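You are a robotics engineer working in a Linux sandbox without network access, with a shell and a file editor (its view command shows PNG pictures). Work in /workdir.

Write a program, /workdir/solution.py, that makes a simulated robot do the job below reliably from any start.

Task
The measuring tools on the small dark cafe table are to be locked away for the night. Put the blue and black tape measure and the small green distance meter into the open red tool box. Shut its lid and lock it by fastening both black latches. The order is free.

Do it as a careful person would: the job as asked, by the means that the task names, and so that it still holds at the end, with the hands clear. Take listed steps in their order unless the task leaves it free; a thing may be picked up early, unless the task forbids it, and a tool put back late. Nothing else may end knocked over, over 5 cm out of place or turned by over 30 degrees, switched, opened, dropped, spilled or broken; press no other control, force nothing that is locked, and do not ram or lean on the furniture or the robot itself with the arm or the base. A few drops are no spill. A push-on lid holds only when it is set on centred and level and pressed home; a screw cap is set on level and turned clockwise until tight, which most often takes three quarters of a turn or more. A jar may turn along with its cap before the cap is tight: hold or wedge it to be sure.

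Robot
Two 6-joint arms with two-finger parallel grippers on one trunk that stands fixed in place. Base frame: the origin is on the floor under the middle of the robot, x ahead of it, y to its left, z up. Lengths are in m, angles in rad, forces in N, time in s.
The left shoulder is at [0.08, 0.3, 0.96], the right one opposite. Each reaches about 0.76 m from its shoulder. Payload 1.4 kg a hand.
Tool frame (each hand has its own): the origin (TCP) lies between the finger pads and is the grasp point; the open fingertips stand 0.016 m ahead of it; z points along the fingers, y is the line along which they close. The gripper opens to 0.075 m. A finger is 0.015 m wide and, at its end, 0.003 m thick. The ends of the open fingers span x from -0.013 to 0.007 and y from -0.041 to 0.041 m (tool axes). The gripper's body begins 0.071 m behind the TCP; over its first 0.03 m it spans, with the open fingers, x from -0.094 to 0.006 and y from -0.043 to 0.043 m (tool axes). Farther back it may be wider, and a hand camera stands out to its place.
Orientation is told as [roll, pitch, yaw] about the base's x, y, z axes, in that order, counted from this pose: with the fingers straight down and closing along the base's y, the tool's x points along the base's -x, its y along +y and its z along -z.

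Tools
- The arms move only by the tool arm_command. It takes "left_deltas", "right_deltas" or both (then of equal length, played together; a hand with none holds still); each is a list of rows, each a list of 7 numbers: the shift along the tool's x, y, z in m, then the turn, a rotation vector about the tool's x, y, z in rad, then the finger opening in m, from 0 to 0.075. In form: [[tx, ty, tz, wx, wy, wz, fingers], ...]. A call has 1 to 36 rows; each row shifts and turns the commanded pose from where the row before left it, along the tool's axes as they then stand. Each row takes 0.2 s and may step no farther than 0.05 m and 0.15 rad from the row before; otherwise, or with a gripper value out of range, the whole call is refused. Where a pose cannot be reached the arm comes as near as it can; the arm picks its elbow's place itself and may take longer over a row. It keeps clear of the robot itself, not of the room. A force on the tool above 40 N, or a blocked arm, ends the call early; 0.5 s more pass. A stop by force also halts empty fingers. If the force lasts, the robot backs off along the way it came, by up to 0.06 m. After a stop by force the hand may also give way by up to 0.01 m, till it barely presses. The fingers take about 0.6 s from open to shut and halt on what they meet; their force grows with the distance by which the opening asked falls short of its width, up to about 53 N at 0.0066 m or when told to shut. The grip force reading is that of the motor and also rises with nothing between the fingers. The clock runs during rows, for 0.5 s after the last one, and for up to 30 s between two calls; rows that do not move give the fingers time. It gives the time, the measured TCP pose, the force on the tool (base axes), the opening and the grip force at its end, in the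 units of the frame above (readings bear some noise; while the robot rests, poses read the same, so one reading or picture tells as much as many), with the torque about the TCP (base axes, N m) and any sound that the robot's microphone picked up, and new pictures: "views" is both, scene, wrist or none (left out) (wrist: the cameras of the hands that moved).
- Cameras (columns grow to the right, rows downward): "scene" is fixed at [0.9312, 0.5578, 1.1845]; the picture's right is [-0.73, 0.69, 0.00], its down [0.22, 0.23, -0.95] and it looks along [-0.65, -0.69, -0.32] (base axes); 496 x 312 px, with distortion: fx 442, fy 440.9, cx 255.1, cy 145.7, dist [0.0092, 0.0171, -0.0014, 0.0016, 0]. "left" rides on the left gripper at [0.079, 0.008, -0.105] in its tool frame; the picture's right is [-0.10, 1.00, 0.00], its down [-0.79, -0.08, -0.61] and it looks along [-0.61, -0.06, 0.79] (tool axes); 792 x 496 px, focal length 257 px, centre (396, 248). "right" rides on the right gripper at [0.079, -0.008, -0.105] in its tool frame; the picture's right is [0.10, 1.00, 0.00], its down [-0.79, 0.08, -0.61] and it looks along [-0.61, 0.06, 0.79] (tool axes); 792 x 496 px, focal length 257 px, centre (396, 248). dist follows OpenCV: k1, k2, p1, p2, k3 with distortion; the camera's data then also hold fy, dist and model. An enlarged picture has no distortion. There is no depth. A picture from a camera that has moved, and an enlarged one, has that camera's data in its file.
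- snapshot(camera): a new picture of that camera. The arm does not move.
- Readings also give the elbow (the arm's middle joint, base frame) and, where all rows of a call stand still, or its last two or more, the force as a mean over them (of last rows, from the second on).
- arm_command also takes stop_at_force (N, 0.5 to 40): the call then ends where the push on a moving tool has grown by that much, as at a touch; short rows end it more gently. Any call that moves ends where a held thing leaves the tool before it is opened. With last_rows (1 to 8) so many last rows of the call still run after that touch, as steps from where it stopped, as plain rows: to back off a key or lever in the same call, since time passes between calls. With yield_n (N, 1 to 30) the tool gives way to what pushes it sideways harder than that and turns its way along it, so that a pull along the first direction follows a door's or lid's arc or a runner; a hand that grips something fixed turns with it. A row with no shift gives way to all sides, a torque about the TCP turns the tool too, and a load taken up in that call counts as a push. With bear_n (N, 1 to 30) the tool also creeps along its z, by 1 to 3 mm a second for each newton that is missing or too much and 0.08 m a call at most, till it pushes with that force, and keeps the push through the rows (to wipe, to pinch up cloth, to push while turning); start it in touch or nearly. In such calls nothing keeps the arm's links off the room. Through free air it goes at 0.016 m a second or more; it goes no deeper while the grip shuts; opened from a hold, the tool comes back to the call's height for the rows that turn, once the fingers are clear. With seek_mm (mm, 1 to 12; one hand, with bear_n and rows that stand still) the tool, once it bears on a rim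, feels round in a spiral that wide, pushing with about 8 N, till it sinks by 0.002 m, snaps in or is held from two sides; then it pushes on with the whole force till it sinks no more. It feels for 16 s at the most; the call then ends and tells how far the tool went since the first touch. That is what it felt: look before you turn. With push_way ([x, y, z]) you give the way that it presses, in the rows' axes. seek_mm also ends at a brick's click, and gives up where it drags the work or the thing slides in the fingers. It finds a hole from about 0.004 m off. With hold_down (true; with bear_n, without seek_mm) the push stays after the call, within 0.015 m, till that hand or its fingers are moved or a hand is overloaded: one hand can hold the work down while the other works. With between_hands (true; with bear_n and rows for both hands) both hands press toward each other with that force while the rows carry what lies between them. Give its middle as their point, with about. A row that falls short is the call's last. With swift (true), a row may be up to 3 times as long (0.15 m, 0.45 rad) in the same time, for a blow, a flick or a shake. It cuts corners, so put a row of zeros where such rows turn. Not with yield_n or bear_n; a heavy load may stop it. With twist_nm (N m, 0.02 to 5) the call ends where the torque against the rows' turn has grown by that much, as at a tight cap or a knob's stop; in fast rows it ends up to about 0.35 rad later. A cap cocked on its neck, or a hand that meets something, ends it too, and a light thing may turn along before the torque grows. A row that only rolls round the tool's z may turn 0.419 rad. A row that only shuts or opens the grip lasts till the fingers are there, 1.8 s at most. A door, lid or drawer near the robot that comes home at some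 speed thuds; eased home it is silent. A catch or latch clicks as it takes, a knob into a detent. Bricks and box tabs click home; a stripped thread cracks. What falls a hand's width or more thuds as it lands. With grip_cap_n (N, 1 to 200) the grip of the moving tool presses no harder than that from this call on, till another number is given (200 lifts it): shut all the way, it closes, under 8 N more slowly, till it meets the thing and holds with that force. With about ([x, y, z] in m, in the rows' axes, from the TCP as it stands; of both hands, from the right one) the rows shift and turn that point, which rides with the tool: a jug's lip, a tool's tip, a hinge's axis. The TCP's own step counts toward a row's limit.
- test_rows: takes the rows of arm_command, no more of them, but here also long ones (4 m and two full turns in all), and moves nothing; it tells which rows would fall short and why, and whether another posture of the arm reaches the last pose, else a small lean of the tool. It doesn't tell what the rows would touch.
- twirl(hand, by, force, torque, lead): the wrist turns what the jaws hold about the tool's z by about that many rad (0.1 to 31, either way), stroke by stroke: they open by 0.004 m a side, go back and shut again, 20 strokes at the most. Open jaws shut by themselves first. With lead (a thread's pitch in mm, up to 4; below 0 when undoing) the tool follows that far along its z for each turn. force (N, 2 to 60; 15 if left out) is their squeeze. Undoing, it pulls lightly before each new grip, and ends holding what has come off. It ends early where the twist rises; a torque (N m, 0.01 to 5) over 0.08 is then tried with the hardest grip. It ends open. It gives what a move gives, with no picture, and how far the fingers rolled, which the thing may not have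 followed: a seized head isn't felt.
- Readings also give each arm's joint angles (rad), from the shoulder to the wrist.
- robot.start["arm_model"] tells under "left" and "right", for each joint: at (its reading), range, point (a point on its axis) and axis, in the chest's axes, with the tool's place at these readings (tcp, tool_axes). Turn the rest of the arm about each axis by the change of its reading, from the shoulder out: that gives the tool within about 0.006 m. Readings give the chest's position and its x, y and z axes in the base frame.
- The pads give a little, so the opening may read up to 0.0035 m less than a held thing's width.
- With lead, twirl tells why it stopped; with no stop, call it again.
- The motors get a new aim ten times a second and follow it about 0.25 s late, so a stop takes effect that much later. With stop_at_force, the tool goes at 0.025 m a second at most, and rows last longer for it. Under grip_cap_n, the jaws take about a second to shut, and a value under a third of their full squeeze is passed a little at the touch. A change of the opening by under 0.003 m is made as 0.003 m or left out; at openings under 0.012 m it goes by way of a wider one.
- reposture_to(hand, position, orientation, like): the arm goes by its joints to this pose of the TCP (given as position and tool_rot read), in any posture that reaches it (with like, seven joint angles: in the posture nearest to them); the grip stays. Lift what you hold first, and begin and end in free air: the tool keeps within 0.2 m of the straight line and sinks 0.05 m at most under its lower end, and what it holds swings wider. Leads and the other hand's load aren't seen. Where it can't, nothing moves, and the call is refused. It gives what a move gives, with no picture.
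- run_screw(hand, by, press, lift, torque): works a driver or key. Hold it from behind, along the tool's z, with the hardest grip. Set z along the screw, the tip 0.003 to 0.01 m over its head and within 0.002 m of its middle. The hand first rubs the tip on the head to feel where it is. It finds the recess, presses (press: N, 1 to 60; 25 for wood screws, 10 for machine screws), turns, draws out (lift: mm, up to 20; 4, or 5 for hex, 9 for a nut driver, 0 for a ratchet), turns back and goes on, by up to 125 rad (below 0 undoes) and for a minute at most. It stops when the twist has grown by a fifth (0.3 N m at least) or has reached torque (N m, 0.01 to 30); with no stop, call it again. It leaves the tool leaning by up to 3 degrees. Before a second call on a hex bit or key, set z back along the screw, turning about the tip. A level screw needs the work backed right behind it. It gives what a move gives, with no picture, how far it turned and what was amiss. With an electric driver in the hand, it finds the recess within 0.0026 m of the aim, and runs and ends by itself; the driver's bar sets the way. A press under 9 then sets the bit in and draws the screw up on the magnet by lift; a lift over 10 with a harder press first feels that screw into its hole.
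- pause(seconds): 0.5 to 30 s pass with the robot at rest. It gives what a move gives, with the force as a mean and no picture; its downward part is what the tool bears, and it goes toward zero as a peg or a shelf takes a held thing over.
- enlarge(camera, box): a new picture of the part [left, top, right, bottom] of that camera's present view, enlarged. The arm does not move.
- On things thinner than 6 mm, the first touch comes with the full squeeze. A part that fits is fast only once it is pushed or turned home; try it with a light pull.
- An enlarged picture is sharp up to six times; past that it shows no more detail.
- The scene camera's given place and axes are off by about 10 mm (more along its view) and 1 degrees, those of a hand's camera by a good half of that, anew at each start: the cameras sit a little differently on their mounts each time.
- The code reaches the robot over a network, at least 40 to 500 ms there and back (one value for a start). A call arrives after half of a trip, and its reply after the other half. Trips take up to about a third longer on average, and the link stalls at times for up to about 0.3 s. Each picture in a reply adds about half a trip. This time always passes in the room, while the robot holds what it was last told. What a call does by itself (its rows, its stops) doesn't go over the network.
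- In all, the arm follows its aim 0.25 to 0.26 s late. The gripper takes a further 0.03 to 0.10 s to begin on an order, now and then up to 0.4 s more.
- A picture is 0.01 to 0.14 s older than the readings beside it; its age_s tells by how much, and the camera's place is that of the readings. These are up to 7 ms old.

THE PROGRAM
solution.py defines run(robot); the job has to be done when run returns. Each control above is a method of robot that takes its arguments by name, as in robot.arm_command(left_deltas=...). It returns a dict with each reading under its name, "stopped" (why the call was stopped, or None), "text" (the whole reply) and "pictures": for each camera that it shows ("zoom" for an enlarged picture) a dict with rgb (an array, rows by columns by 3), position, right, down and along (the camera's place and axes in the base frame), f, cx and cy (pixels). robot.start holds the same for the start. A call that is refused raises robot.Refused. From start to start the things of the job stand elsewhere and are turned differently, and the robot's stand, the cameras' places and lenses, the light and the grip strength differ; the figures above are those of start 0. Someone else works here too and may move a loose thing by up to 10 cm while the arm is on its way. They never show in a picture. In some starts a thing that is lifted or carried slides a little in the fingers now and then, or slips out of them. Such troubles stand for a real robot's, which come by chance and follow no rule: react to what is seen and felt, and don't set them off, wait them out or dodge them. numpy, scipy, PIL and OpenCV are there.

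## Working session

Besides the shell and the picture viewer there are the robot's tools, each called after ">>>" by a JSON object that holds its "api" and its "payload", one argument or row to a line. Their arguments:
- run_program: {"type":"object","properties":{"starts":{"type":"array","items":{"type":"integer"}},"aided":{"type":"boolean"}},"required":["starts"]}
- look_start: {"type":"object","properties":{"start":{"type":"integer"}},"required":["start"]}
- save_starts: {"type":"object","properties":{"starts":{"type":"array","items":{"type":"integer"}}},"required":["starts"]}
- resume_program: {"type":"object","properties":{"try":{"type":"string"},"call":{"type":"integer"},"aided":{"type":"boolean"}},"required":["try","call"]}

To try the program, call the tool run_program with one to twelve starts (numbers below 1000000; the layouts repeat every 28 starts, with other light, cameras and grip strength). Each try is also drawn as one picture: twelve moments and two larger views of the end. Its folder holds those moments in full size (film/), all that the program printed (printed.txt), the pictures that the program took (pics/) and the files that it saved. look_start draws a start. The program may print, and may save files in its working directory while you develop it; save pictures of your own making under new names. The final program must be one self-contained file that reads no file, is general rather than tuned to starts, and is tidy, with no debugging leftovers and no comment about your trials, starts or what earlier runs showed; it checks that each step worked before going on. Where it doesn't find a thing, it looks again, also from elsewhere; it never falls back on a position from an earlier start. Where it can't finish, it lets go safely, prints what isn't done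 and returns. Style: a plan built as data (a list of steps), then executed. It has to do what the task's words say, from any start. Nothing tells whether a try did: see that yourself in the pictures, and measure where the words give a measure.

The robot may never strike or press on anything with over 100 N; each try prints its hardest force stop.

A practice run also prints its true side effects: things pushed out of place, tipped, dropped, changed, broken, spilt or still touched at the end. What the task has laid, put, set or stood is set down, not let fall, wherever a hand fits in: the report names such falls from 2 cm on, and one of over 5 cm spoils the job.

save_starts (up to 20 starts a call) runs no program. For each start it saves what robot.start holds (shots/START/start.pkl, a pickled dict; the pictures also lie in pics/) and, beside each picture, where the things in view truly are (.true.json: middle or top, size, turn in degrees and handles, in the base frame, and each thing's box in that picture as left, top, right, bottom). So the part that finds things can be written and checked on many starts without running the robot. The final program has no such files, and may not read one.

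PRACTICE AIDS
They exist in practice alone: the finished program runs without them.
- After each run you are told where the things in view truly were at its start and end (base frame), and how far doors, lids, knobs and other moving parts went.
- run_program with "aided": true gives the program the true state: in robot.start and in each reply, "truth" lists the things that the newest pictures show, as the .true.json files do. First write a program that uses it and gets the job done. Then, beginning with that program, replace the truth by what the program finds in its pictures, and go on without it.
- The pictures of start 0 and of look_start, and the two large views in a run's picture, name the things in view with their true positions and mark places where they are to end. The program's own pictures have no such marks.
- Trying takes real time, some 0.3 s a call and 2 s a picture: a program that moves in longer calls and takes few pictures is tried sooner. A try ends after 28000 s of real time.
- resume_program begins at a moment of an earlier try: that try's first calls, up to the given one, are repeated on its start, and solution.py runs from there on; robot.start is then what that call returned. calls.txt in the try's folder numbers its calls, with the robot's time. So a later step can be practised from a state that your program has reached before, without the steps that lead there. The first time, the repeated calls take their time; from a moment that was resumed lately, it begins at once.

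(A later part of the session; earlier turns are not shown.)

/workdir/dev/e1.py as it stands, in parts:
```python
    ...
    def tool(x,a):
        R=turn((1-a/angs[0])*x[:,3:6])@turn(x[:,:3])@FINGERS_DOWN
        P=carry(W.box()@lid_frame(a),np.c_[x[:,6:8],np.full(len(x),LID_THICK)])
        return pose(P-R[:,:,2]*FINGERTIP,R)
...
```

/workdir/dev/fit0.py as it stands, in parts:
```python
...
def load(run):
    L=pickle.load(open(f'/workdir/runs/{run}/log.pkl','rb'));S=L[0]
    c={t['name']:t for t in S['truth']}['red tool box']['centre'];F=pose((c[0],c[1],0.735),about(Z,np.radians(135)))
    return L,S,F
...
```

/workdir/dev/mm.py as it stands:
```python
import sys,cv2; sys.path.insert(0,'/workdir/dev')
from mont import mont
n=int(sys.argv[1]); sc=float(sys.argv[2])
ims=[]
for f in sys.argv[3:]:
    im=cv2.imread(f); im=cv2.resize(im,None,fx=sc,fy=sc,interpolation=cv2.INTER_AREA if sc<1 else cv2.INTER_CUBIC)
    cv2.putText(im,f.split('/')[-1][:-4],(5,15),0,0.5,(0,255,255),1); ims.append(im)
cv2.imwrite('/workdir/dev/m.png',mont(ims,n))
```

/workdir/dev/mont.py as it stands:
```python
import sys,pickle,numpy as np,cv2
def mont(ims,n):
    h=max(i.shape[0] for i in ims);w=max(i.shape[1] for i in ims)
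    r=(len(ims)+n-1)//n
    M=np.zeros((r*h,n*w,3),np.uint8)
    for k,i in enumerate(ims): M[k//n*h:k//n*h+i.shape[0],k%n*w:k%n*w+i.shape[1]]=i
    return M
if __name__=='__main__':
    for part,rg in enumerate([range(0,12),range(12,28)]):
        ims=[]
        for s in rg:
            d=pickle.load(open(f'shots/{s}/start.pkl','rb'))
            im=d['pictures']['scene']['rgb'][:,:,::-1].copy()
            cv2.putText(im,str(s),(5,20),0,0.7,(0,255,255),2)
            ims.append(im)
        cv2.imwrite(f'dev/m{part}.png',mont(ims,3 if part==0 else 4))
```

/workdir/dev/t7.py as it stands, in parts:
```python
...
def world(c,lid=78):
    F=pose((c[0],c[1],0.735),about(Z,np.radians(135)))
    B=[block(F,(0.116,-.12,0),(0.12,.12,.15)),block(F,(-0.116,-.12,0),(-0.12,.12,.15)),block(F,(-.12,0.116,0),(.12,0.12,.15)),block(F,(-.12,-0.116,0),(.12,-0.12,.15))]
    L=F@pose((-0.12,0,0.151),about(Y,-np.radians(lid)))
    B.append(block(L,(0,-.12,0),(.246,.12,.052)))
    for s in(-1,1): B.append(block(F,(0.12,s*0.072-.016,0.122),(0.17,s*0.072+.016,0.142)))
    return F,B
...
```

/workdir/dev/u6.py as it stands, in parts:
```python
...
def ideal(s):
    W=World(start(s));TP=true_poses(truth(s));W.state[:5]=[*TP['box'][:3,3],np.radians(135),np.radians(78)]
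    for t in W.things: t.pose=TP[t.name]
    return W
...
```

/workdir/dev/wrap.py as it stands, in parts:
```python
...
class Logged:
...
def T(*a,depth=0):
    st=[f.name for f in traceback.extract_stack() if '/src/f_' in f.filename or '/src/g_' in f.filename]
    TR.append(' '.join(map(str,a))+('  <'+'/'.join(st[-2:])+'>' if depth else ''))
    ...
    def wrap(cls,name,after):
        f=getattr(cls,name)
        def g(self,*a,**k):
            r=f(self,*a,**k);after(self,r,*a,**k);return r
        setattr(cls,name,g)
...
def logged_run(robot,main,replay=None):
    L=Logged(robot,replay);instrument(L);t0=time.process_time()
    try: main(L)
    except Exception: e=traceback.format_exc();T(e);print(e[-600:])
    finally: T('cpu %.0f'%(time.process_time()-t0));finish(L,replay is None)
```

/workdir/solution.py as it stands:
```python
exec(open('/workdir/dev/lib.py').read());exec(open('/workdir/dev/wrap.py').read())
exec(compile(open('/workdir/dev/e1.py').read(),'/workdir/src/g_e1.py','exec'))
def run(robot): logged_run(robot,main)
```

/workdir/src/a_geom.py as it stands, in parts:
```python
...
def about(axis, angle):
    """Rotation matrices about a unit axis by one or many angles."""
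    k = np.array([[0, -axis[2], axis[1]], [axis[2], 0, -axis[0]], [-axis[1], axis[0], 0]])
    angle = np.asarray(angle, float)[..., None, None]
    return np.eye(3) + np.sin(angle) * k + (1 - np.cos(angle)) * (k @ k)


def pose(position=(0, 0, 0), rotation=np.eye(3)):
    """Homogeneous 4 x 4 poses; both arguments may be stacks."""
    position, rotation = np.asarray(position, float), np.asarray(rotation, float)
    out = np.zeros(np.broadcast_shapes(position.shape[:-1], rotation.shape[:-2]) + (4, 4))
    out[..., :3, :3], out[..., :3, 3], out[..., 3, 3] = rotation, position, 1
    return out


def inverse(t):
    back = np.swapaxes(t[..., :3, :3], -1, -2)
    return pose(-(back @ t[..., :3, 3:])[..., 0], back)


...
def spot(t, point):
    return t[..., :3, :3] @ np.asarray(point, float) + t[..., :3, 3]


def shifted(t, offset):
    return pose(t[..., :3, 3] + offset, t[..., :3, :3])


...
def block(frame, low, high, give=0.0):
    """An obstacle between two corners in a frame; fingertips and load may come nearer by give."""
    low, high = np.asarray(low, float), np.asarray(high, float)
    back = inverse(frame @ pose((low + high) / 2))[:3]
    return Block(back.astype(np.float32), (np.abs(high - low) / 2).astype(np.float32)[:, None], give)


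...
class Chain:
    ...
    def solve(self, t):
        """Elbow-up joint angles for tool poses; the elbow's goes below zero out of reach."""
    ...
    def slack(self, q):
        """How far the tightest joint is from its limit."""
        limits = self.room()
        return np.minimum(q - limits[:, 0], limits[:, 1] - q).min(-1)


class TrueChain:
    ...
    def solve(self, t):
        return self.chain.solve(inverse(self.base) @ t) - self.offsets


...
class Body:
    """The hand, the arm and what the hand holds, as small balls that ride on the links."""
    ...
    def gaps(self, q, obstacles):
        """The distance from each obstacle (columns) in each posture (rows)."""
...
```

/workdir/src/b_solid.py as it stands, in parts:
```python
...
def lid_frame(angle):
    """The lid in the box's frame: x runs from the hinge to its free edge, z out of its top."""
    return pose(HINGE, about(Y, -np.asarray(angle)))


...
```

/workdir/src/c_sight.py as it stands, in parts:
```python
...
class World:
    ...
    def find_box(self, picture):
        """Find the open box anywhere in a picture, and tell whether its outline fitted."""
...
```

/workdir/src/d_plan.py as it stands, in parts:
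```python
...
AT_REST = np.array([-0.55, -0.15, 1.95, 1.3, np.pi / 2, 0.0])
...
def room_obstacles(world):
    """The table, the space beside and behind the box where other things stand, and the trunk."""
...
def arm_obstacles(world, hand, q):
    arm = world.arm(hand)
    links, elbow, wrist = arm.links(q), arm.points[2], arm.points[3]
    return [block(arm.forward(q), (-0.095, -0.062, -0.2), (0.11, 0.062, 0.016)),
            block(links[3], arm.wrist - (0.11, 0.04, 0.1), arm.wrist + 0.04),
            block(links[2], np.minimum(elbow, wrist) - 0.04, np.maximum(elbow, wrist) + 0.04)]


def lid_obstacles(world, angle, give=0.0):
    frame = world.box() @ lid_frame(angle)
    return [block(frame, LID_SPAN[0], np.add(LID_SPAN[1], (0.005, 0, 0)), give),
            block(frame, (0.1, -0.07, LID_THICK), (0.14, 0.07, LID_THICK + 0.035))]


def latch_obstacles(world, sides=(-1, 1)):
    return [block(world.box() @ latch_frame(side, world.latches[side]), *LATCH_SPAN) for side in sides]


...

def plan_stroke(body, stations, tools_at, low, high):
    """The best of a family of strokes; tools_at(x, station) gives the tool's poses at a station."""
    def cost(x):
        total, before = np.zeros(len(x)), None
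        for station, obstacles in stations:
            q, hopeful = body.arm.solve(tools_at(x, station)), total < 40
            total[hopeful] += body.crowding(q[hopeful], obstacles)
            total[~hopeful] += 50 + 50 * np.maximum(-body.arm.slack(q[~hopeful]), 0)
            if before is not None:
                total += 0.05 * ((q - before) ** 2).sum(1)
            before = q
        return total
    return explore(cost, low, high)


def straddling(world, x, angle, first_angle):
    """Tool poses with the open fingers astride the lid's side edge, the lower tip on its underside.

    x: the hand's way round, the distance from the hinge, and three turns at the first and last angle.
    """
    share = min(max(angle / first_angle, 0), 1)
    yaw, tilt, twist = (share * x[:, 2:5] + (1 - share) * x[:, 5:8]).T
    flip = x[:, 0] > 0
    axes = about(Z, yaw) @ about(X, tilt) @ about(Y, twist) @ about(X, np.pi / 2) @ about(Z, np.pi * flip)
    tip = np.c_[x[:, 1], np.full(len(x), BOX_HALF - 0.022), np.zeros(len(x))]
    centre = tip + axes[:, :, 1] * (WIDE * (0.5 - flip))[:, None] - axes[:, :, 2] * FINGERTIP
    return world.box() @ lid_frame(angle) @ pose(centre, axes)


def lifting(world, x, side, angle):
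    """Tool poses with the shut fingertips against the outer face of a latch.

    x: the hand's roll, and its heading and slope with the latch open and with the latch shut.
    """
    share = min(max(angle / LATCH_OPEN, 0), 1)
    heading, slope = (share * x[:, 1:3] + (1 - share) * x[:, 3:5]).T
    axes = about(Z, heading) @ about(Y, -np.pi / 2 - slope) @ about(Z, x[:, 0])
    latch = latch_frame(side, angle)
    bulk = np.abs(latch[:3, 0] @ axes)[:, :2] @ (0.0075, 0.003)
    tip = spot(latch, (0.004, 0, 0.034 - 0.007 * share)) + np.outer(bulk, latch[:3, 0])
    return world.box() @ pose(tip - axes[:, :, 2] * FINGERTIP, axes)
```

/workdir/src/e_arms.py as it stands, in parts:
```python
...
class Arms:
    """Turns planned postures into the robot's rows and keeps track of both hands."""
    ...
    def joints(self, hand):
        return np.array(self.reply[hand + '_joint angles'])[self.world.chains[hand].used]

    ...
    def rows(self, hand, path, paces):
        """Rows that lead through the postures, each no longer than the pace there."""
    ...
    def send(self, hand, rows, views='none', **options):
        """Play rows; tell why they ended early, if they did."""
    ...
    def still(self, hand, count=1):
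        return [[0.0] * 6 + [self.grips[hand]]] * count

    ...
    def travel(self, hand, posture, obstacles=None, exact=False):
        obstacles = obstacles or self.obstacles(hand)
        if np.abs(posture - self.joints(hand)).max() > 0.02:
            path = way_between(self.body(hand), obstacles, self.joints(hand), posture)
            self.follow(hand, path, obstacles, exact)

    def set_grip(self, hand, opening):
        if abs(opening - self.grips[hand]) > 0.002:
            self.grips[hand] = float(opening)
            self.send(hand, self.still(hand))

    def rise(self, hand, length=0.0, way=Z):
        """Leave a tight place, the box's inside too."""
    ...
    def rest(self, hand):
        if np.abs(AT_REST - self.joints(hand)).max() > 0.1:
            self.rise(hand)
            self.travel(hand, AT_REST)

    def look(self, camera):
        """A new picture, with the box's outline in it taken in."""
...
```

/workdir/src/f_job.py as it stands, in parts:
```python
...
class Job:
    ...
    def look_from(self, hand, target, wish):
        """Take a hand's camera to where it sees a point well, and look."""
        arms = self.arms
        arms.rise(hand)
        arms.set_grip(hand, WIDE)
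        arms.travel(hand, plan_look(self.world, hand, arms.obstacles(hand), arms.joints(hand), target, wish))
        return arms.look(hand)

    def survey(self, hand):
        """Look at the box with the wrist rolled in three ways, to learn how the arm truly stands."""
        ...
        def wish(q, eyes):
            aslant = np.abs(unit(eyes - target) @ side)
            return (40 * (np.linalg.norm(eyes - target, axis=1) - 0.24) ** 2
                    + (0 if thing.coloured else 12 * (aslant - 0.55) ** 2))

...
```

```bash
cd /workdir && python3 - <<'E'
import re
p='src/d_plan.py';s=open(p).read()
s=s.replace('''def plan_stroke(body, stations, tools_at, low, high):''','''def plan_stroke(body, stations, tools_at, low, high, wish=lambda x: 0):''')
s=s.replace('''        total, before = np.zeros(len(x)), None
        for station''','''        total, before = np.zeros(len(x)) + wish(x), None
        for station''')
open(p,'w').write(s)
E
cat > dev/e2.py <<'E'
def main(robot):
    job=Job(robot);job.find_box();W,A=job.world,job.arms
    job.survey('left');job.survey('right');h='right';A.rise(h);A.set_grip(h,WIDE)
    def tr(cam='scene'):
        p=A.look(cam);t=robot._truth;T('   TRUE',[t[k]['now'] for k in ('red tool box lid','red tool box first latch','red tool box second latch')],t['red tool box']['centre'],t['red tool box']['yaw'])
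    base=room_obstacles(W)+arm_obstacles(W,'left',A.joints('left'))+latch_obstacles(W)+[block(W.box(),(-.12,-.12,0),(.12,.12,.15),.03)]
    first=W.lid;body=A.body(h)
    st=[(a,base+lid_obstacles(W,a+.05,0.02)) for a in np.linspace(first-.05,0.02,5)]
    cost,x=plan_stroke(body,st,lambda x,a:straddling(W,x,a,first),[-1,.15,-.9,-.2,-.25,-.9,0,-.1],[1,.22,.9,.35,.25,.9,.35,.1])
    T('stroke',cost,x)
    def Q(a,back=0): return W.arm(h).solve(straddling(W,x[None],a,first)[0]@pose((0,0,-back)))
    A.travel(h,Q(W.lid-.06,0.07));tr(h);tr()
    def go(path,pace,**k):
        return A.send(h,A.rows(h,np.array(path),pace)+A.still(h),**k)
    go([Q(W.lid-.06,b) for b in (0.05,0.04)],0.011);go([Q(W.lid-.06,b) for b in np.linspace(.04,0,5)],0.011);tr(h)
    prev=W.lid-.06
    for a in (.7,.45,.25,.1,0.03):
        go([Q(b) for b in np.linspace(prev,a,12)],0.012);prev=a;T('hand',np.degrees(a));tr()
    tr(h)
    go([Q(0.03,b) for b in np.linspace(0,.07,8)],0.008);tr(h);tr()
    A.rest(h);h='left';A.set_grip(h,0.0)
    for side in(-1,1):
        body=A.body(h)
        base=room_obstacles(W)+arm_obstacles(W,'right',A.joints('right'))+latch_obstacles(W,[-side])+[block(W.box(),(-.12,-.12,0),(.12,.12,.2),.03)]
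        st=[(a,base) for a in np.linspace(LATCH_OPEN+.3,0,4)]
        cost,x=plan_stroke(body,st,lambda x,a:lifting(W,x,side,a),[-np.pi,-.9,-.2,-.6,-.2],[np.pi,.9,.45,.6,.6],lambda x:0.3*(x[:,1:]**2).sum(1)+0.05*np.cos(x[:,0])**2)
        T('stroke',cost,x)
        def Q(a,back=0): return W.arm(h).solve(shifted(lifting(W,x[None],side,a)[0],back*W.box()[:3,0]))
        a0=LATCH_OPEN+.5
        A.travel(h,Q(a0,0.06));tr(h)
        go([Q(a0,.03)],0.011);go([Q(a0,b) for b in (0.02,.01,0)],0.011);tr(h);prev=a0
        for a in (1.0,.5,.25,0.1,0):
            go([Q(b) for b in np.linspace(prev,a,8)],0.006);prev=a
            T('hand',np.degrees(a),spot(inverse(W.box())@A.tool(h),(0,0,FINGERTIP))*1000);tr(h)
        for k in range(8):
            if robot._truth['red tool box %s latch'%('first' if side<0 else 'second')]['now']<1: break
            d=(-0.004*W.box()[:3,0])@A.tool(h)[:3,:3]
            stop=A.send(h,[[*d,0,0,0,0.0]]+A.still(h,2));T('tip',spot(inverse(W.box())@A.tool(h),(0,0,FINGERTIP))*1000);tr(h)
            if stop: break
        go([Q(0,.03),Q(0,.07)],0.012);W.latches[side]=0;tr(h);tr()
    tg=spot(W.box(),(0.12,0,.14));eye=tg+W.box()[:3,:3]@np.array([.22,0,.06]);job.look_from('left',tg,lambda q,e:100*((e-eye)**2).sum(1));tr()
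E
sed -i 's/e1.py/e2.py/g' solution.py; cat solution.py
```

```text
exec(open('/workdir/dev/lib.py').read());exec(open('/workdir/dev/wrap.py').read())
exec(compile(open('/workdir/dev/e2.py').read(),'/workdir/src/g_e2.py','exec'))
def run(robot): logged_run(robot,main)
```

>>> {"api": "run_program", "payload": {
  "starts": [4],
  "aided": true
}}

```text
start 4: the program ran to its end; ended at 136 s after 72 calls; force stops 0; side effects: none; picture: runs/008_start4/film.png
truly, at the start (base frame, m): tape measure middle [0.312, 0.024, 0.768], turned -160.0 degrees; laser distance meter middle [0.39, 0.214, 0.749], turned -103.0 degrees; red tool box lid middle [0.615, -0.162, 1.009], turned to 78.0 degrees (shut 0.0, open 100.0); red tool box first latch middle [0.477, 0.077, 0.863], turned to 80.0 degrees (shut 0.0, open 80.0); red tool box second latch middle [0.375, -0.024, 0.863], turned to 80.0 degrees (shut 0.0, open 80.0); measure key middle [0.375, 0.218, 0.768], slid to -0.0 (shut 0.0, open 0.004); work glove middle [0.614, 0.3, 0.764]; red tool box middle [0.53, -0.078, 0.81], turned -135.0 degrees; work glove middle [0.692, 0.379, 0.764]; open screw box middle [0.715, 0.164, 0.809], turned 135.0 degrees; chipboard offcut middle [0.732, 0.279, 0.743], turned 137.0 degrees; open screw box middle [0.82, 0.242, 0.804], turned -130.0 degrees; black flask middle [0.507, -0.709, 1.015], turned 135.0 degrees; crumpled cloth middle [0.723, -0.595, 0.902], turned 165.0 degrees
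truly, at the end (base frame, m): tape measure middle [0.312, 0.024, 0.768], turned -160.0 degrees; laser distance meter middle [0.39, 0.214, 0.749], turned -103.0 degrees; red tool box lid middle [0.566, -0.091, 0.911], turned to -0.0 degrees (shut 0.0, open 100.0); red tool box first latch middle [0.529, 0.053, 0.885], turned to 6.5 degrees (shut 0.0, open 80.0); red tool box second latch middle [0.413, -0.034, 0.863], turned to 80.0 degrees (shut 0.0, open 80.0); measure key middle [0.375, 0.218, 0.768], slid to -0.0 (shut 0.0, open 0.004); red tool box middle [0.567, -0.092, 0.81], turned -136.0 degrees; work glove middle [0.614, 0.3, 0.764]; open screw box middle [0.715, 0.164, 0.809], turned 135.0 degrees; black flask middle [0.507, -0.709, 1.015], turned 135.0 degrees; chipboard offcut middle [0.732, 0.279, 0.743], turned 137.0 degrees
truly, parts that move: red tool box lid turns from 0 (shut) to 100 (open) degrees: 78 at the start, -0 to 78 on the way, -0 at the end; red tool box first latch turns from 0 (shut) to 80 (open) degrees: 80 at the start, 5.9 to 80 on the way, 6.5 at the end; red tool box second latch turns from 0 (shut) to 80 (open) degrees: 80 at the start, 80 to 80 on the way, 80 at the end; measure key slides from 0 (shut) to 4 (open) mm: -0 at the start, -0 to -0 on the way, -0 at the end
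Traceback (most recent call last):
  File "<string>", line 64, in logged_run
  File "/workdir/src/g_e2.py", line 30, in main
  File "/workdir/src/e_arms.py", line 78, in travel
    self.follow(hand, path, obstacles, exact)
    ~~~~~~~~~~~^^^^^^^^^^^^^^^^^^^^^^^^^^^^^^
  File "/workdir/src/e_arms.py", line 72, in follow
    raise Stuck(f'the {hand} arm stopped: {stop}')
<run_path>.Stuck: the left arm stopped: out of reach
```

```bash
cd /workdir && grep -v -E 'confirm|discover' runs/008_start4/trace.txt | cut -c1-190 | sed -n '13,150p'
```

```text
#13 t38 r n21 p[34.64  3.61 99.46] F[-0.2 -0.5  0.1] o0.075   <survey/look_from>
#14 look right True [54.    0.74  2.54] box [526.62 -72.51 740.6 ] [135.58  77.71]  <survey/look_from>
stroke 0.23255908716077042 [ 1.    0.2  -0.11 -0.2   0.04  0.19  0.33 -0.09]
#15 t48 r n25 p[ 45.65 -26.64 110.19] F[-0.6  0.6  1.4] o0.075   <main>
#16 look right True [60.    0.67  3.25] box [526.41 -72.2  740.02] [135.56  77.74]  <main/tr>
   TRUE [78.0, 80.0, 80.0] [0.53, -0.078, 0.81] -135.0
#17 look scene True [214.     0.95   0.53] box [526.4  -72.44 740.52] [135.57  77.64]  <main/tr>
   TRUE [78.0, 80.0, 80.0] [0.53, -0.078, 0.81] -135.0
#18 t51 r n4 p[ 47.89 -25.72 108.87] F[-4.5  0.4 -1.1] o0.075   <main/go>
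#19 t53 r n6 p[ 51.38 -23.3  109.62] F[-3.4 -0.6 -1.2] o0.075   <main/go>
#20 look right False [56.    0.54  3.26] box [526.4  -72.44 740.52] [135.57  77.64]  <main/tr>
   TRUE [78.0, 80.0, 80.0] [0.53, -0.078, 0.81] -135.0
#21 t60 r n24 p[ 45.51 -16.19 106.04] F[-2.4 -4.2  1.5] o0.075   <main/go>
hand 40.10704565915762
#22 look scene True [197.     0.72   2.74] box [534.84 -70.33 740.25] [137.76  50.32]  <main/tr>
   TRUE [50.6, 80.0, 80.0] [0.539, -0.076, 0.81] -133.0
#23 t64 r n15 p[ 42.87 -11.8  101.48] F[ 0.2 -0.1  1.4] o0.075   <main/go>
hand 25.783100780887047
#24 look scene True [172.     0.81   2.83] box [541.54 -65.82 740.06] [138.26  24.67]  <main/tr>
   TRUE [24.8, 80.0, 80.0] [0.545, -0.071, 0.81] -132.0
#25 t68 r n9 p[ 42.34 -10.46  97.39] F[-2.1 -2.3  0.7] o0.075   <main/go>
hand 14.32394487827058
#26 look scene True [167.     0.8    0.68] box [542.22 -66.1  739.88] [138.5   12.38]  <main/tr>
   TRUE [12.7, 80.0, 80.0] [0.546, -0.071, 0.81] -132.0
#27 t71 r n8 p[41.91 -9.66 94.87] F[-2.9 -2.1  1.2] o0.075   <main/go>
hand 5.729577951308233
#28 look scene True [156.     0.77   0.21] box [542.3  -66.35 739.81] [138.66   4.77]  <main/tr>
   TRUE [5.2, 80.0, 80.0] [0.546, -0.071, 0.81] -132.0
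#29 t73 r n4 p[42.06 -9.56 93.82] F[-5.1 -2.3  0.8] o0.075   <main/go>
hand 1.7188733853924696
#30 look scene True [153.     0.77   0.07] box [542.96 -65.62 739.68] [138.38   1.6 ]  <main/tr>
   TRUE [2.1, 80.0, 80.0] [0.546, -0.071, 0.81] -132.0
#31 look right False [69.    0.48  0.3 ] box [542.96 -65.62 739.68] [138.38   1.6 ]  <main/tr>
   TRUE [2.0, 80.0, 80.0] [0.546, -0.071, 0.81] -132.0
#32 t78 r n16 p[ 40.12 -15.28  98.46] F[ 1.8  0.2 -1. ] o0.075  heard: thud  <main/go>
#33 look right False [79.    0.59  0.92] box [542.96 -65.62 739.68] [138.38   1.6 ]  <main/tr>
   TRUE [-0.0, 80.0, 80.0] [0.547, -0.071, 0.81] -132.0
#34 look scene True [154.     0.75   0.12] box [543.   -64.51 739.47] [137.82  -0.32]  <main/tr>
   TRUE [-0.0, 80.0, 80.0] [0.547, -0.071, 0.81] -132.0
#35 t81 r n2 p[ 39.85 -15.55  99.96] F[ 0.6  1.7 -1.5] o0.075   <main>
#36 t88 r n31 p[ 23.19 -40.2   98.26] F[ 0.6  0.6 -0.7] o0.075   <main>
#37 t90 l n1 p[22.98 40.58 98.04] F[ 1.2 -0.5  0.4] o0.0   <main>
stroke 0.02408614916288403 [ 1.67 -0.05  0.17 -0.02  0.09]
#38 t96 l n19 p[42.91 13.36 85.68] F[1.5 1.5 2.8] o0.0   <main>
#39 look left True [60.    0.93  1.35] box [543.17 -64.89 739.72] [137.92  -0.34]  <main/tr>
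   TRUE [-0.0, 80.0, 80.0] [0.547, -0.071, 0.81] -132.0
#40 t98 l n4 p[44.5  11.4  85.66] F[-1.6  1.6  2.2] o0.0   <main/go>
#41 t100 l n5 p[46.98  9.31 85.36] F[-2.5  1.7  2.7] o0.0   <main/go>
#42 look left True [53.    0.96  0.71] box [543.25 -65.08 739.7 ] [137.96  -0.33]  <main/tr>
   TRUE [-0.0, 80.0, 80.0] [0.547, -0.071, 0.81] -132.0
#43 t103 l n8 p[46.64  9.52 86.39] F[ 2.1 -0.1 -5.3] o0.0   <main/go>
hand 57.29577951308232 [153.55 -71.72 121.96]
#44 look left True [57.    0.95  0.71] box [543.32 -65.12 739.71] [137.96  -0.3 ]  <main/tr>
   TRUE [-0.0, 77.5, 80.0] [0.547, -0.071, 0.81] -132.0
#45 t106 l n8 p[46.84  9.3  88.92] F[-0.7  1.6 -4.3] o0.0   <main/go>
hand 28.64788975654116 [150.27 -70.67 148.04]
#46 look left True [53.    0.96  0.74] box [543.31 -65.14 739.68] [137.96  -0.27]  <main/tr>
   TRUE [-0.0, 38.3, 80.0] [0.547, -0.071, 0.81] -132.0
#47 t108 l n5 p[47.92  8.39 90.48] F[-0.9  0.9 -2.4] o0.0   <main/go>
hand 14.32394487827058 [136.58 -71.97 164.36]
#48 look left True [49.    0.98  0.68] box [543.26 -65.14 739.62] [137.95  -0.25]  <main/tr>
   TRUE [-0.0, 6.5, 80.0] [0.547, -0.071, 0.81] -132.0
#49 t110 l n2 p[48.02  8.29 90.52] F[-4.4  2.7  2.1] o0.0   <main/go>
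hand 5.729577951308233 [134.96 -71.53 165.16]
#50 look left True [48.    0.98  0.55] box [543.23 -65.17 739.57] [137.95  -0.24]  <main/tr>
   TRUE [-0.0, 6.0, 80.0] [0.547, -0.071, 0.81] -132.0
#51 t112 l n3 p[48.39  8.12 90.47] F[-4.8  4.6  1.7] o0.0   <main/go>
hand 0.0 [131.13 -73.01 164.29]
#52 look left True [48.    0.98  6.33] box [543.19 -65.1  739.48] [137.92  -0.22]  <main/tr>
   TRUE [-0.0, 6.0, 80.0] [0.549, -0.073, 0.81] -133.0
#53 t114 l n3 p[48.8   7.93 90.46] F[-6.   4.   1.6] o0.0   <main>
tip [127.27 -73.94 164.23]
#54 look left True [48.    0.92 17.37] box [543.15 -65.02 739.36] [137.89  -0.18]  <main/tr>
   TRUE [-0.0, 6.0, 80.0] [0.551, -0.075, 0.81] -134.0
#55 t116 l n3 p[49.09  7.84 90.49] F[-5.2  4.3  1.1] o0.0   <main>
tip [125.47 -74.55 163.83]
#56 look left True [48.   1.   0.1] box [548.93 -70.18 739.34] [136.32  -0.16]  <main/tr>
   TRUE [-0.0, 6.0, 80.0] [0.553, -0.076, 0.81] -134.0
#57 t118 l n3 p[49.35  7.65 90.47] F[-5.   5.   1.9] o0.0   <main>
tip [132.23 -71.9  164.1 ]
#58 look left True [47.   1.   2.1] box [549.75 -71.08 739.32] [136.12  -0.15]  <main/tr>
   TRUE [-0.0, 6.0, 80.0] [0.555, -0.078, 0.81] -134.0
#59 t120 l n3 p[49.71  7.38 90.47] F[-5.8  6.2  2.5] o0.0   <main>
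tip [128.64 -72.45 164.6 ]
#60 look left True [47.    0.98 10.31] box [550.92 -72.4  739.31] [135.93  -0.15]  <main/tr>
   TRUE [-0.0, 5.9, 80.0] [0.558, -0.081, 0.81] -135.0
#61 t122 l n3 p[50.08  7.1  90.43] F[-5.5  5.6  1.9] o0.0   <main>
tip [126.59 -72.7  163.4 ]
#62 look left True [48.    0.94 21.4 ] box [552.31 -73.77 739.29] [135.76  -0.12]  <main/tr>
   TRUE [-0.0, 6.0, 80.0] [0.56, -0.084, 0.81] -135.0
#63 t125 l n3 p[50.36  6.85 90.4 ] F[-6.9  5.   4.2] o0.0   <main>
tip [124.95 -72.52 164.1 ]
#64 look left True [46.    0.96  0.1 ] box [557.97 -81.1  739.28] [134.52  -0.09]  <main/tr>
   TRUE [-0.0, 6.0, 80.0] [0.562, -0.086, 0.81] -136.0
#65 t127 l n3 p[50.61  6.64 90.38] F[-4.7  5.6  0.8] o0.0   <main>
tip [132.24 -70.92 163.  ]
#66 look left True [46.    0.96  2.31] box [558.83 -82.21 739.26] [134.36  -0.09]  <main/tr>
   TRUE [-0.0, 6.0, 80.0] [0.564, -0.089, 0.81] -136.0
#67 t129 l n3 p[50.97  6.35 90.35] F[-5.7  5.5  2.6] o0.0   <main>
tip [129.22 -71.87 163.91]
#68 look left True [46.    0.91  8.88] box [559.98 -83.49 739.25] [134.19  -0.06]  <main/tr>
   TRUE [-0.0, 6.0, 80.0] [0.567, -0.092, 0.81] -136.0
#69 t132 l n8 p[46.46 10.45 89.9 ] F[ 2.8 -1.2 -2.8] o0.0   <main/go>
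#70 look left True [62.    0.95  5.44] box [560.58 -83.29 739.22] [134.17  -0.14]  <main/tr>
   TRUE [-0.0, 6.5, 80.0] [0.567, -0.092, 0.81] -136.0
#71 look scene True [151.     0.76   7.96] box [563.26 -85.31 739.59] [133.95   0.17]  <main/tr>
   TRUE [-0.0, 6.5, 80.0] [0.567, -0.092, 0.81] -136.0
stroke 0.03248351778791862 [ 1.72 -0.04  0.22 -0.    0.12]
#72 t136 l n6 p[37.26  4.26 86.61] F[ 1.8  0.6 -1.2] o0.0  left hand out of reach, approached as far as the arm can: row 4 (row 4: joint 4 at its end (1 is at the shoulder); short by 0.011 m
Traceback (most recent call last):
  File "<string>", line 64, in logged_run
  File "/workdir/src/g_e2.py", line 30, in main
  File "/workdir/src/e_arms.py", line 78, in travel
    self.follow(hand, path, obstacles, exact)
    ~~~~~~~~~~~^^^^^^^^^^^^^^^^^^^^^^^^^^^^^^
  File "/workdir/src/e_arms.py", line 72, in follow
    raise Stuck(f'the {hand} arm stopped: {stop}')
<run_path>.Stuck: the left arm stopped: out of reach

cpu 15
```

View /workdir/runs/008_start4/film.png

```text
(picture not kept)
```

```bash
cd /workdir/runs/008_start4 && ls ov && python3 /workdir/dev/mm.py 2 0.9 ov/016r.jpg ov/020r.jpg ov/031r.jpg ov/033r.jpg ov/044l.jpg ov/050l.jpg
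```

```text
002l.jpg
004l.jpg
006l.jpg
010r.jpg
012r.jpg
014r.jpg
016r.jpg
017s.jpg
020r.jpg
022s.jpg
024s.jpg
026s.jpg
028s.jpg
030s.jpg
031r.jpg
033r.jpg
034s.jpg
039l.jpg
042l.jpg
044l.jpg
046l.jpg
048l.jpg
050l.jpg
052l.jpg
054l.jpg
056l.jpg
058l.jpg
060l.jpg
062l.jpg
064l.jpg
066l.jpg
068l.jpg
070l.jpg
071s.jpg
```

View /workdir/dev/m.png

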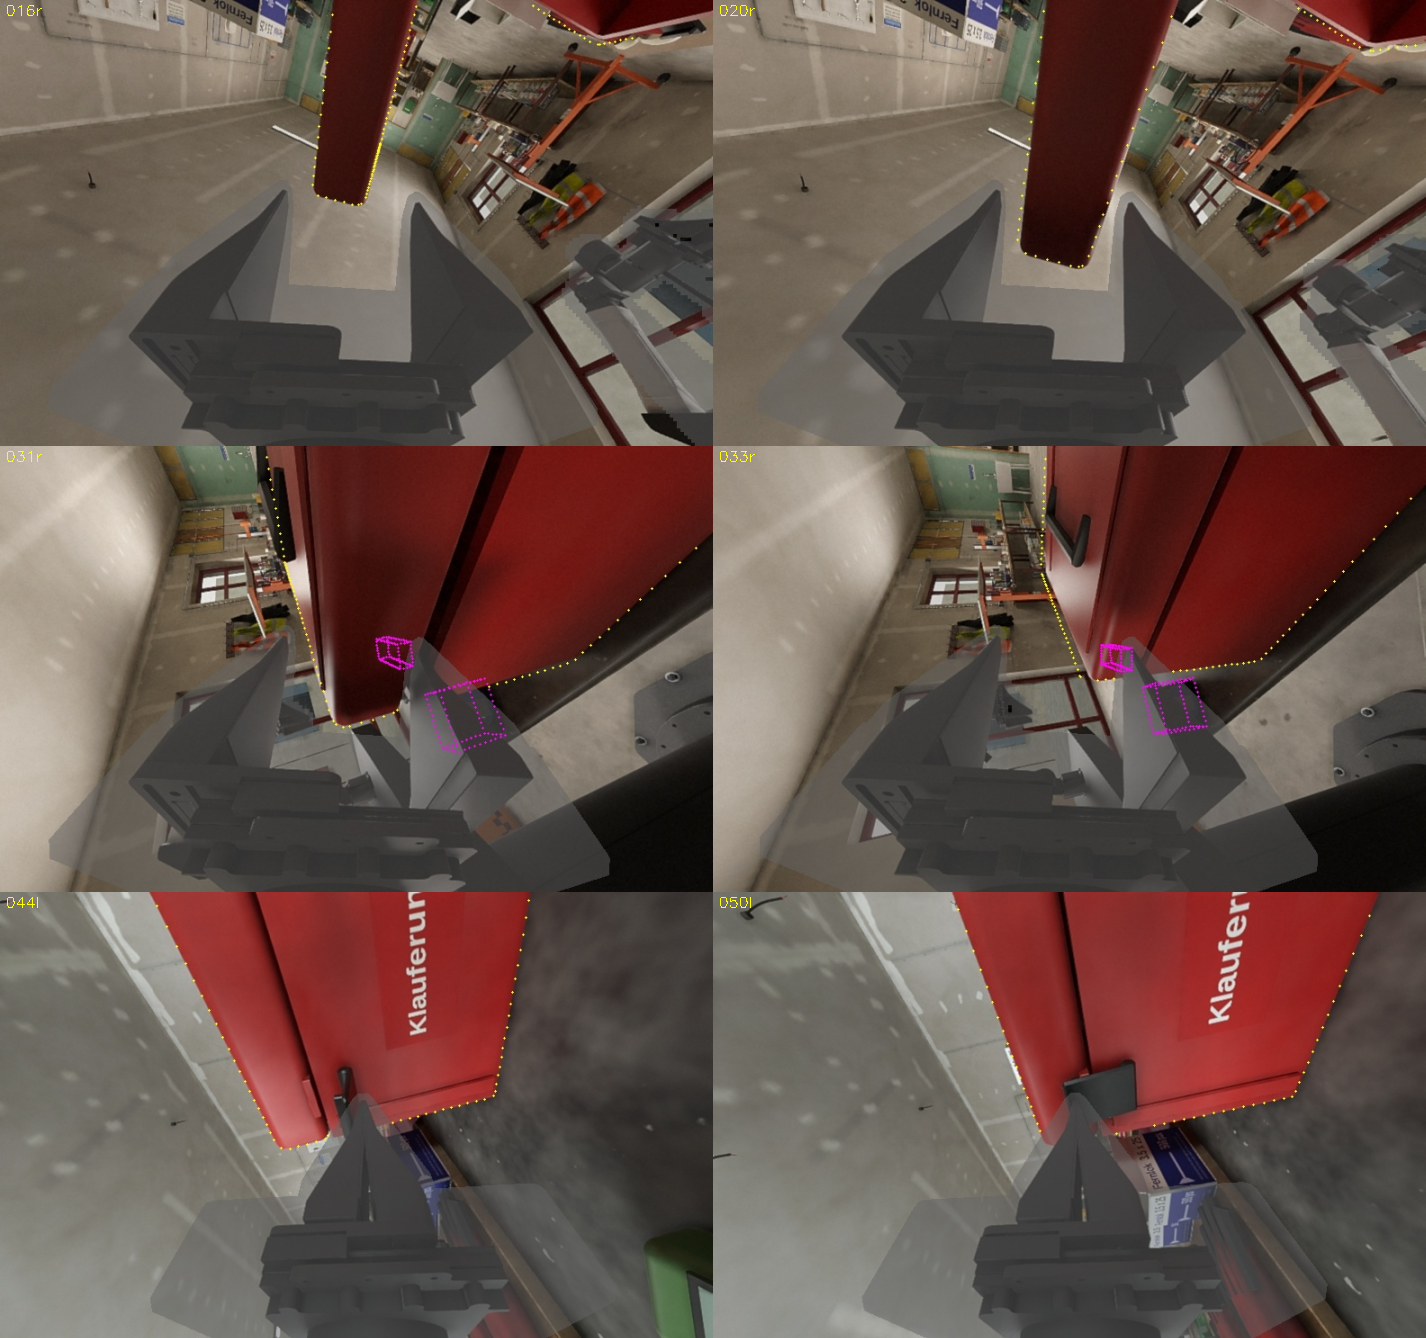

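```bash
cd /workdir/dev && cat > v1.py <<'E'
from lib import *
exec(open('/workdir/dev/wrap.py').read())
exec(compile(open('/workdir/dev/e2.py').read(),'/workdir/src/g_e2.py','exec'))
log=pickle.load(open('/workdir/runs/008_start4/log.pkl','rb'))
old=Arms.send
def send(A,hand,rows,*a,**k):
    r=old(A,hand,rows,*a,**k);n=len(A.robot._log)-1
    if 15<=n<=35:
        W=A.world;t=inverse(W.box()@lid_frame(0))@A.tool(hand)
        R=np.array(rows);print(n,'tips',[(spot(t,(0,s*.0375,.016))*1000).round() for s in(-1,1)],'z',t[:3,2],'y',t[:3,1],'first',R[0,:3]*1000,R[0,3:6],A.joints(hand))
    return r
Arms.send=send
import os;os.makedirs('/tmp/w',exist_ok=True);os.chdir('/tmp/w')
logged_run(None,main,replay=log)
E
python3 v1.py 2>&1 | cut -c1-220 | head -30; python3 - <<'E'
import pickle
log=pickle.load(open('/workdir/runs/008_start4/log.pkl','rb'))
print(log[32][2]['text']);print(log[32][1])
E
```

```text
15 tips [array([ -1., 175., 217.]), array([ 69., 163., 193.])] z [-0.18 -0.98 -0.04] y [ 0.93 -0.16 -0.32] first [ 10.61 -11.87  -8.4 ] [ 0.07 -0.05  0.09] [-0.18 -0.32  2.37 -0.43  0.79 -0.4 ]
18 tips [array([-10., 153., 204.]), array([ 61., 141., 181.])] z [-0.19 -0.98 -0.06] y [ 0.94 -0.17 -0.3 ] first [ 2.42 -0.9   8.62] [0.01 0.   0.  ] [-0.13 -0.22  2.34 -0.49  0.85 -0.39]
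19 tips [array([-18., 112., 213.]), array([ 52., 100., 189.])] z [-0.19 -0.98 -0.04] y [ 0.93 -0.17 -0.32] first [-8.35 -1.83  3.07] [ 0.01 -0.01 -0.01] [-0.04 -0.1   2.23 -0.53  0.94 -0.38]
21 tips [array([ 86.,  96., 191.]), array([135.,  96., 135.])] z [ 0.01 -1.    0.  ] y [ 0.66  0.   -0.75] first [0.85 1.71 1.35] [ 0.   -0.    0.01] [ 0.17 -0.18  2.57 -0.85  0.94 -0.87]
23 tips [array([153.,  83., 148.]), array([188.,  97.,  83.])] z [ 0.2  -0.97 -0.1 ] y [ 0.46  0.18 -0.87] first [0.82 3.33 2.47] [-0.03 -0.02 -0.  ] [ 0.25 -0.1   2.63 -0.84  0.8  -1.18]
25 tips [array([175.,  82., 108.]), array([196., 102.,  39.])] z [ 0.21 -0.95 -0.21] y [ 0.29  0.27 -0.92] first [ 6.25 -4.1   1.18] [ 0.01  0.02 -0.  ] [ 0.3  -0.01  2.65 -0.82  0.84 -1.44]
27 tips [array([190.,  78.,  81.]), array([200., 102.,  11.])] z [ 0.21 -0.94 -0.29] y [ 0.14  0.32 -0.94] first [  4.54 -11.3   -0.64] [ 0.03  0.02 -0.02] [ 0.35  0.05  2.67 -0.8   0.89 -1.62]
29 tips [array([192.,  76.,  70.]), array([197., 101.,  -1.])] z [ 0.19 -0.93 -0.32] y [ 0.07  0.34 -0.94] first [ 4.37 -8.64 -0.77] [ 0.02  0.01 -0.03] [ 0.36  0.08  2.67 -0.8   0.93 -1.71]
32 tips [array([170., 134., 119.]), array([170., 153.,  46.])] z [ 0.13 -0.96 -0.25] y [-0.    0.25 -0.97] first [ 0.56 -7.27  1.41] [ 0.02  0.01 -0.02] [ 0.18 -0.23  2.78 -0.66  0.81 -1.81]
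35 tips [array([168., 139., 133.]), array([169., 160.,  61.])] z [ 0.15 -0.95 -0.28] y [ 0.01  0.29 -0.96] first [  1.27 -18.93  -6.7 ] [-0.03 -0.01  0.01] [ 0.17 -0.33  2.72 -0.45  0.8  -1.83]
Traceback (most recent call last):
  File "<string>", line 64, in logged_run
  File "/workdir/src/g_e2.py", line 30, in main
  File "/workdir/src/e_arms.py", line 78, in travel
    self.follow(hand, path, obstacles, exact)
    ~~~~~~~~~~~^^^^^^^^^^^^^^^^^^^^^^^^^^^^^^
  File "/workdir/src/e_arms.py", line 72, in follow
    raise Stuck(f'the {hand} arm stopped: {stop}')
lib.Stuck: the left arm stopped: out of reach

time: 78.4
left_position: [0.2301, 0.4057, 0.9803]
left_tool_rot: [-0.003, -0.042, 0.546]
left_force: [0.2, 1.5, -0.4]
left_moment: [-0.01, 0.0, -0.01]
left_opening: 0.075
left_grip_force: 0.1
left_joint angles: [-0.557, -0.145, 0.0, 1.951, 1.293, 1.567, -0.01]
left_elbow: [0.0449, 0.2901, 1.2209]
right_position: [0.4012, -0.1528, 0.9846]
right_tool_rot: [-1.335, 0.008, 2.539]
right_force: [1.8, 0.2, -1.0]
right_moment: [0.03, -0.04, -0.01]
right_opening: 0.075
right_grip_force: 0.0
right_joint angles: [0.182, -0.227, 0.0, 2.78, -0.656, 0.813, -1.808]
right_elbow: [0.0209, -0.3071, 1.217]
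right joints allow a turn about the tool's z of: [3.84, -0.175]
chest position: [-0.0, -0.0001, 0.9601]
chest axes: [[1.0, 0.0, 0.0], [0.0, 1.0, 0.0], [0.0, 0.0, 1.0]]
heard: thud
{'right_deltas': [[0.0005617070443572625, -0.007265336224115737, 0.0014141799810921396, 0.01885364531082626, 0.008440017498587808, -0.015936169239007543, 0.075], [0.00010009390360660175, -0.00013526564867516466, -0.005032687651508688, -0.0003472660376844331, 0.00014955979794730159, -0.0003928945933576942, 0.075], [0.00010089938779728191, -0.0001334784770500308, -0.005032719284105286, -0.0003472660376844816, 0.00014955979794723306, -0.00039289459335768473, 0.075], [0.00010275658309738533, -0.00012812441195086954, -0.005036395303746388, -0.00037976888340829606, 0.00015637552307902662, -0.0004080516590514536, 0.075], [0.00010359603713933074, -0.00012616963830558436, -0.005036427455981568, -0.00037976888340826993, 0.0001563755230790526, -0.0004080516590514425, 0.075], [0.00010538385748060097, -0.00011984079020510574, -0.005040191380509068, -0.00041569208082580303, 0.00016322463232062995, -0.0004229939743638793, 0.075], [0.0001062567828549188, -0.0001177008544653857, -0.005040223480117484, -0.000415692080825773, 0.00016322463232060533, -0.00042299397436388426, 0.075], [0.0001079709953385466, -0.00011022358646972652, -0.005044001204167731, -0.0004553549256183399, 0.00016999040853727385, -0.00043744680435972306, 0.075], [0.00010887613406401764, -0.00010787933894162993, -0.005044032430323503, -0.0004553549256183517, 0.00016999040853730768, -0.0004374468043596824, 0.075], [0.00011052808807421322, -9.905965646583859e-05, -0.005047722737596155, -0.0004990795553916213, 0.00017651527359831143, -0.0004510668015103109, 0.075], [0.00011146319391136528, -9.649036740611017e-05, -0.0050477519426809225, -0.0004990795553915761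, 0.00017651527359827845, -0.0004510668015103112, 0.075], [0.00011308730675690937, -8.61160802042571e-05, -0.0050512247642690855, -0.0005471792313143142, 0.00018258927391170328, -0.0004634322333665255, 0.075], [0.00011404886492549782, -8.329951667251922e-05, -0.005051250378303951, -0.0005471792313143107, 0.00018258927391178603, -0.000463432233366508, 0.075], [0.0001157106998326829, -7.11433586961796e-05, -0.00505434805872404, -0.0005999422204280341, 0.0001879353778767323, -0.00047403435560066867, 0.075], [0.00011669358519517115, -6.805595195702452e-05, -0.005054367976003282, -0.0005999422204279951, 0.00018793537787665292, -0.00047403435560069366, 0.075], [0.0, 0.0, 0.0, 0.0, 0.0, 0.0, 0.075]], 'views': 'none'}
```

```bash
cd /workdir && python3 - <<'E'
p='src/d_plan.py';s=open(p).read()
a=s.index('def straddling');b=s.index('def lifting')
s=s[:a]+'''def straddling(world, x, angle):
    """Tool poses with the open fingers astride the lid's side edge, the lower tip on its underside.

    x: the hand's way round, its distance from the hinge, and its three turns against the lid.
    """
    flip = x[:, 0] > 0
    axes = about(Z, x[:, 2]) @ about(X, x[:, 3]) @ about(Y, x[:, 4]) @ about(X, np.pi / 2) @ about(Z, np.pi * flip)
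    tip = np.c_[x[:, 1], np.full(len(x), BOX_HALF - 0.024), np.zeros(len(x))]
    centre = tip + axes[:, :, 1] * (WIDE * (0.5 - flip))[:, None] - axes[:, :, 2] * FINGERTIP
    return world.box() @ lid_frame(angle) @ pose(centre, axes)


'''+s[b:]
s+='''

def bearing(world, x, angle):
    """Tool poses with the shut fingertips on the lid's top; x: where on it, the roll and two leans."""
    axes = about(Y, angle) @ about(X, x[:, 3]) @ about(Y, x[:, 4]) @ about(Z, x[:, 2]) @ FINGERS_DOWN
    tip = np.c_[x[:, :2], np.full(len(x), LID_THICK)]
    return world.box() @ lid_frame(angle) @ pose(tip - axes[:, :, 2] * FINGERTIP, axes)
'''
open(p,'w').write(s)
E
cat > dev/u7.py <<'E'
from u6 import *
seen=set()
for s in range(28):
    W=ideal(s);c=tuple(W.state[:2])
    if c in seen: continue
    seen.add(c);h='right';body=Body(W.arm(h),WIDE)
    base=room_obstacles(W)+arm_obstacles(W,'left',AT_REST)+latch_obstacles(W)+[block(W.box(),(-.12,-.12,0),(.12,.12,.15),.03)]
    st=[(a,base+lid_obstacles(W,a+.04,0.025)) for a in np.linspace(W.lid-.05,0.02,5)]
    t0=time.time();cost,x=plan_stroke(body,st,lambda x,a:straddling(W,x,a),[-1,.17,-.7,0.05,-.15],[1,.215,.7,.3,.15],lambda x:2*(x[:,3]-.2)**2+x[:,4]**2-2*x[:,1])
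    Q=[W.arm(h).solve(straddling(W,x[None],a))[0] for a,_ in st]
    print(s,np.array(c),'%.2f'%cost,x,Q[0],Q[-1],np.array([body.gaps(q,o).min() for q,(a,o) in zip(Q,st)])*1000,'%.2f'%W.arm(h).slack(np.array(Q)).min())
    body=Body(W.arm(h),0.0);st=[(0,base+lid_obstacles(W,0,.03))]
    for side in(-1,1):
        cost,x=plan_stroke(body,st,lambda x,a:bearing(W,x,a),[.17,-.08,-np.pi,-.1,-.1],[.21,.08,np.pi,.1,.1],lambda x:3*(x[:,3:]**2).sum(1)+20*(x[:,1]-.06*side)**2)
        q=W.arm(h).solve(bearing(W,x[None],0))[0];print('    bear %.2f'%cost,x,q,'%.2f'%W.arm(h).slack(q))
E
cd dev && export OMP_NUM_THREADS=1 OPENBLAS_NUM_THREADS=1 && python3 u7.py
```

```text
0 [ 0.53 -0.08] 0.02 [ 0.98  0.2   0.14  0.15 -0.05] [-0.17  0.24  2.09 -0.98  0.44 -0.02] [ 0.41  0.28  2.84 -1.38  1.06 -1.58] [24.83 24.83 24.83 24.84 24.84] 0.16
    bear 0.11 [ 0.21 -0.01  0.31 -0.1   0.02] [ 0.7   0.85  0.75  1.44  1.58 -1.96] 0.09
    bear 0.02 [ 0.21  0.06  0.22 -0.   -0.  ] [ 0.68  0.59  1.17  1.38  1.57 -1.89] 0.16
2 [ 0.6  -0.08] -0.09 [ 0.5   0.21 -0.03  0.16 -0.02] [-0.12  0.37  1.61 -0.26  0.53 -0.36] [ 0.47  0.39  2.62 -1.27  1.29 -1.58] [26.45 26.46 26.46 26.47 26.47] 0.27
    bear 0.29 [ 0.21  0.04  0.24 -0.1   0.07] [ 0.62  0.88  0.69  1.45  1.63 -1.97] 0.08
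    bear 0.04 [ 0.21  0.08  0.17 -0.05  0.02] [ 0.59  0.74  0.93  1.42  1.58 -1.94] 0.12
3 [ 0.49 -0.11] 0.47 [ 0.56  0.17  0.19  0.14 -0.05] [-0.3   0.3   2.24 -1.44  0.34  0.21] [ 0.17  0.25  2.96 -1.45  0.77 -1.64] [24.18 24.2  24.21 24.22 11.83] 0.09
    bear 0.05 [ 0.21 -0.04  0.28 -0.07  0.01] [ 0.69  0.77  0.87  1.43  1.57 -1.95] 0.11
    bear 0.02 [ 0.21  0.06  0.01 -0.    0.  ] [ 0.68  0.43  1.42  1.29  1.57 -1.69] 0.24
5 [ 0.57 -0.11] -0.07 [ 0.27  0.21  0.02  0.16 -0.03] [-0.22  0.29  1.79 -0.45  0.4  -0.28] [ 0.36  0.29  2.8  -1.33  1.13 -1.59] [26.07 26.09 26.1  26.12 26.13] 0.20
    bear 0.13 [ 0.21 -0.    0.21 -0.1   0.04] [ 0.61  0.85  0.74  1.44  1.59 -1.96] 0.10
    bear 0.03 [ 0.21  0.06  0.13 -0.01  0.  ] [ 0.57  0.64  1.1   1.4   1.57 -1.92] 0.14
7 [ 0.53 -0.01] -0.03 [ 0.17  0.2   0.07  0.2  -0.1 ] [ 0.02  0.18  2.01 -0.64  0.59 -0.15] [ 0.73  0.29  2.67 -1.19  1.44 -1.48] [25.36 25.35 25.34 25.33 25.32] 0.35
    bear 0.23 [ 0.21  0.03  0.42 -0.1   0.01] [ 0.8   0.85  0.74  1.45  1.58 -1.97] 0.09
    bear 0.03 [ 0.21  0.07  0.38 -0.03  0.  ] [ 0.8   0.71  0.98  1.42  1.58 -1.94] 0.12
8 [ 0.49 -0.04] 0.23 [ 0.12  0.19  0.26  0.16 -0.11] [-0.11  0.27  2.27 -1.42  0.49  0.21] [ 0.49  0.24  2.86 -1.33  1.02 -1.54] [22.81 22.82 22.83 22.83 17.33] 0.12
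    bear 0.10 [ 0.21 -0.02  0.39 -0.1   0.01] [ 0.79  0.84  0.77  1.44  1.58 -1.96] 0.10
    bear 0.02 [ 0.21  0.06  0.28 -0.   -0.  ] [ 0.8   0.58  1.19  1.37  1.57 -1.84] 0.17
9 [ 0.57 -0.04] -0.08 [ 1.    0.21 -0.02  0.17 -0.03] [-0.04  0.24  1.81 -0.38  0.59 -0.31] [ 0.63  0.36  2.66 -1.28  1.43 -1.54] [26.28 26.29 26.29 26.3  26.31] 0.26
    bear 0.26 [ 0.21  0.04  0.32 -0.1   0.04] [ 0.71  0.86  0.73  1.45  1.6  -1.97] 0.09
    bear 0.04 [ 0.21  0.07  0.27 -0.05  0.01] [ 0.69  0.73  0.95  1.42  1.57 -1.94] 0.12
```

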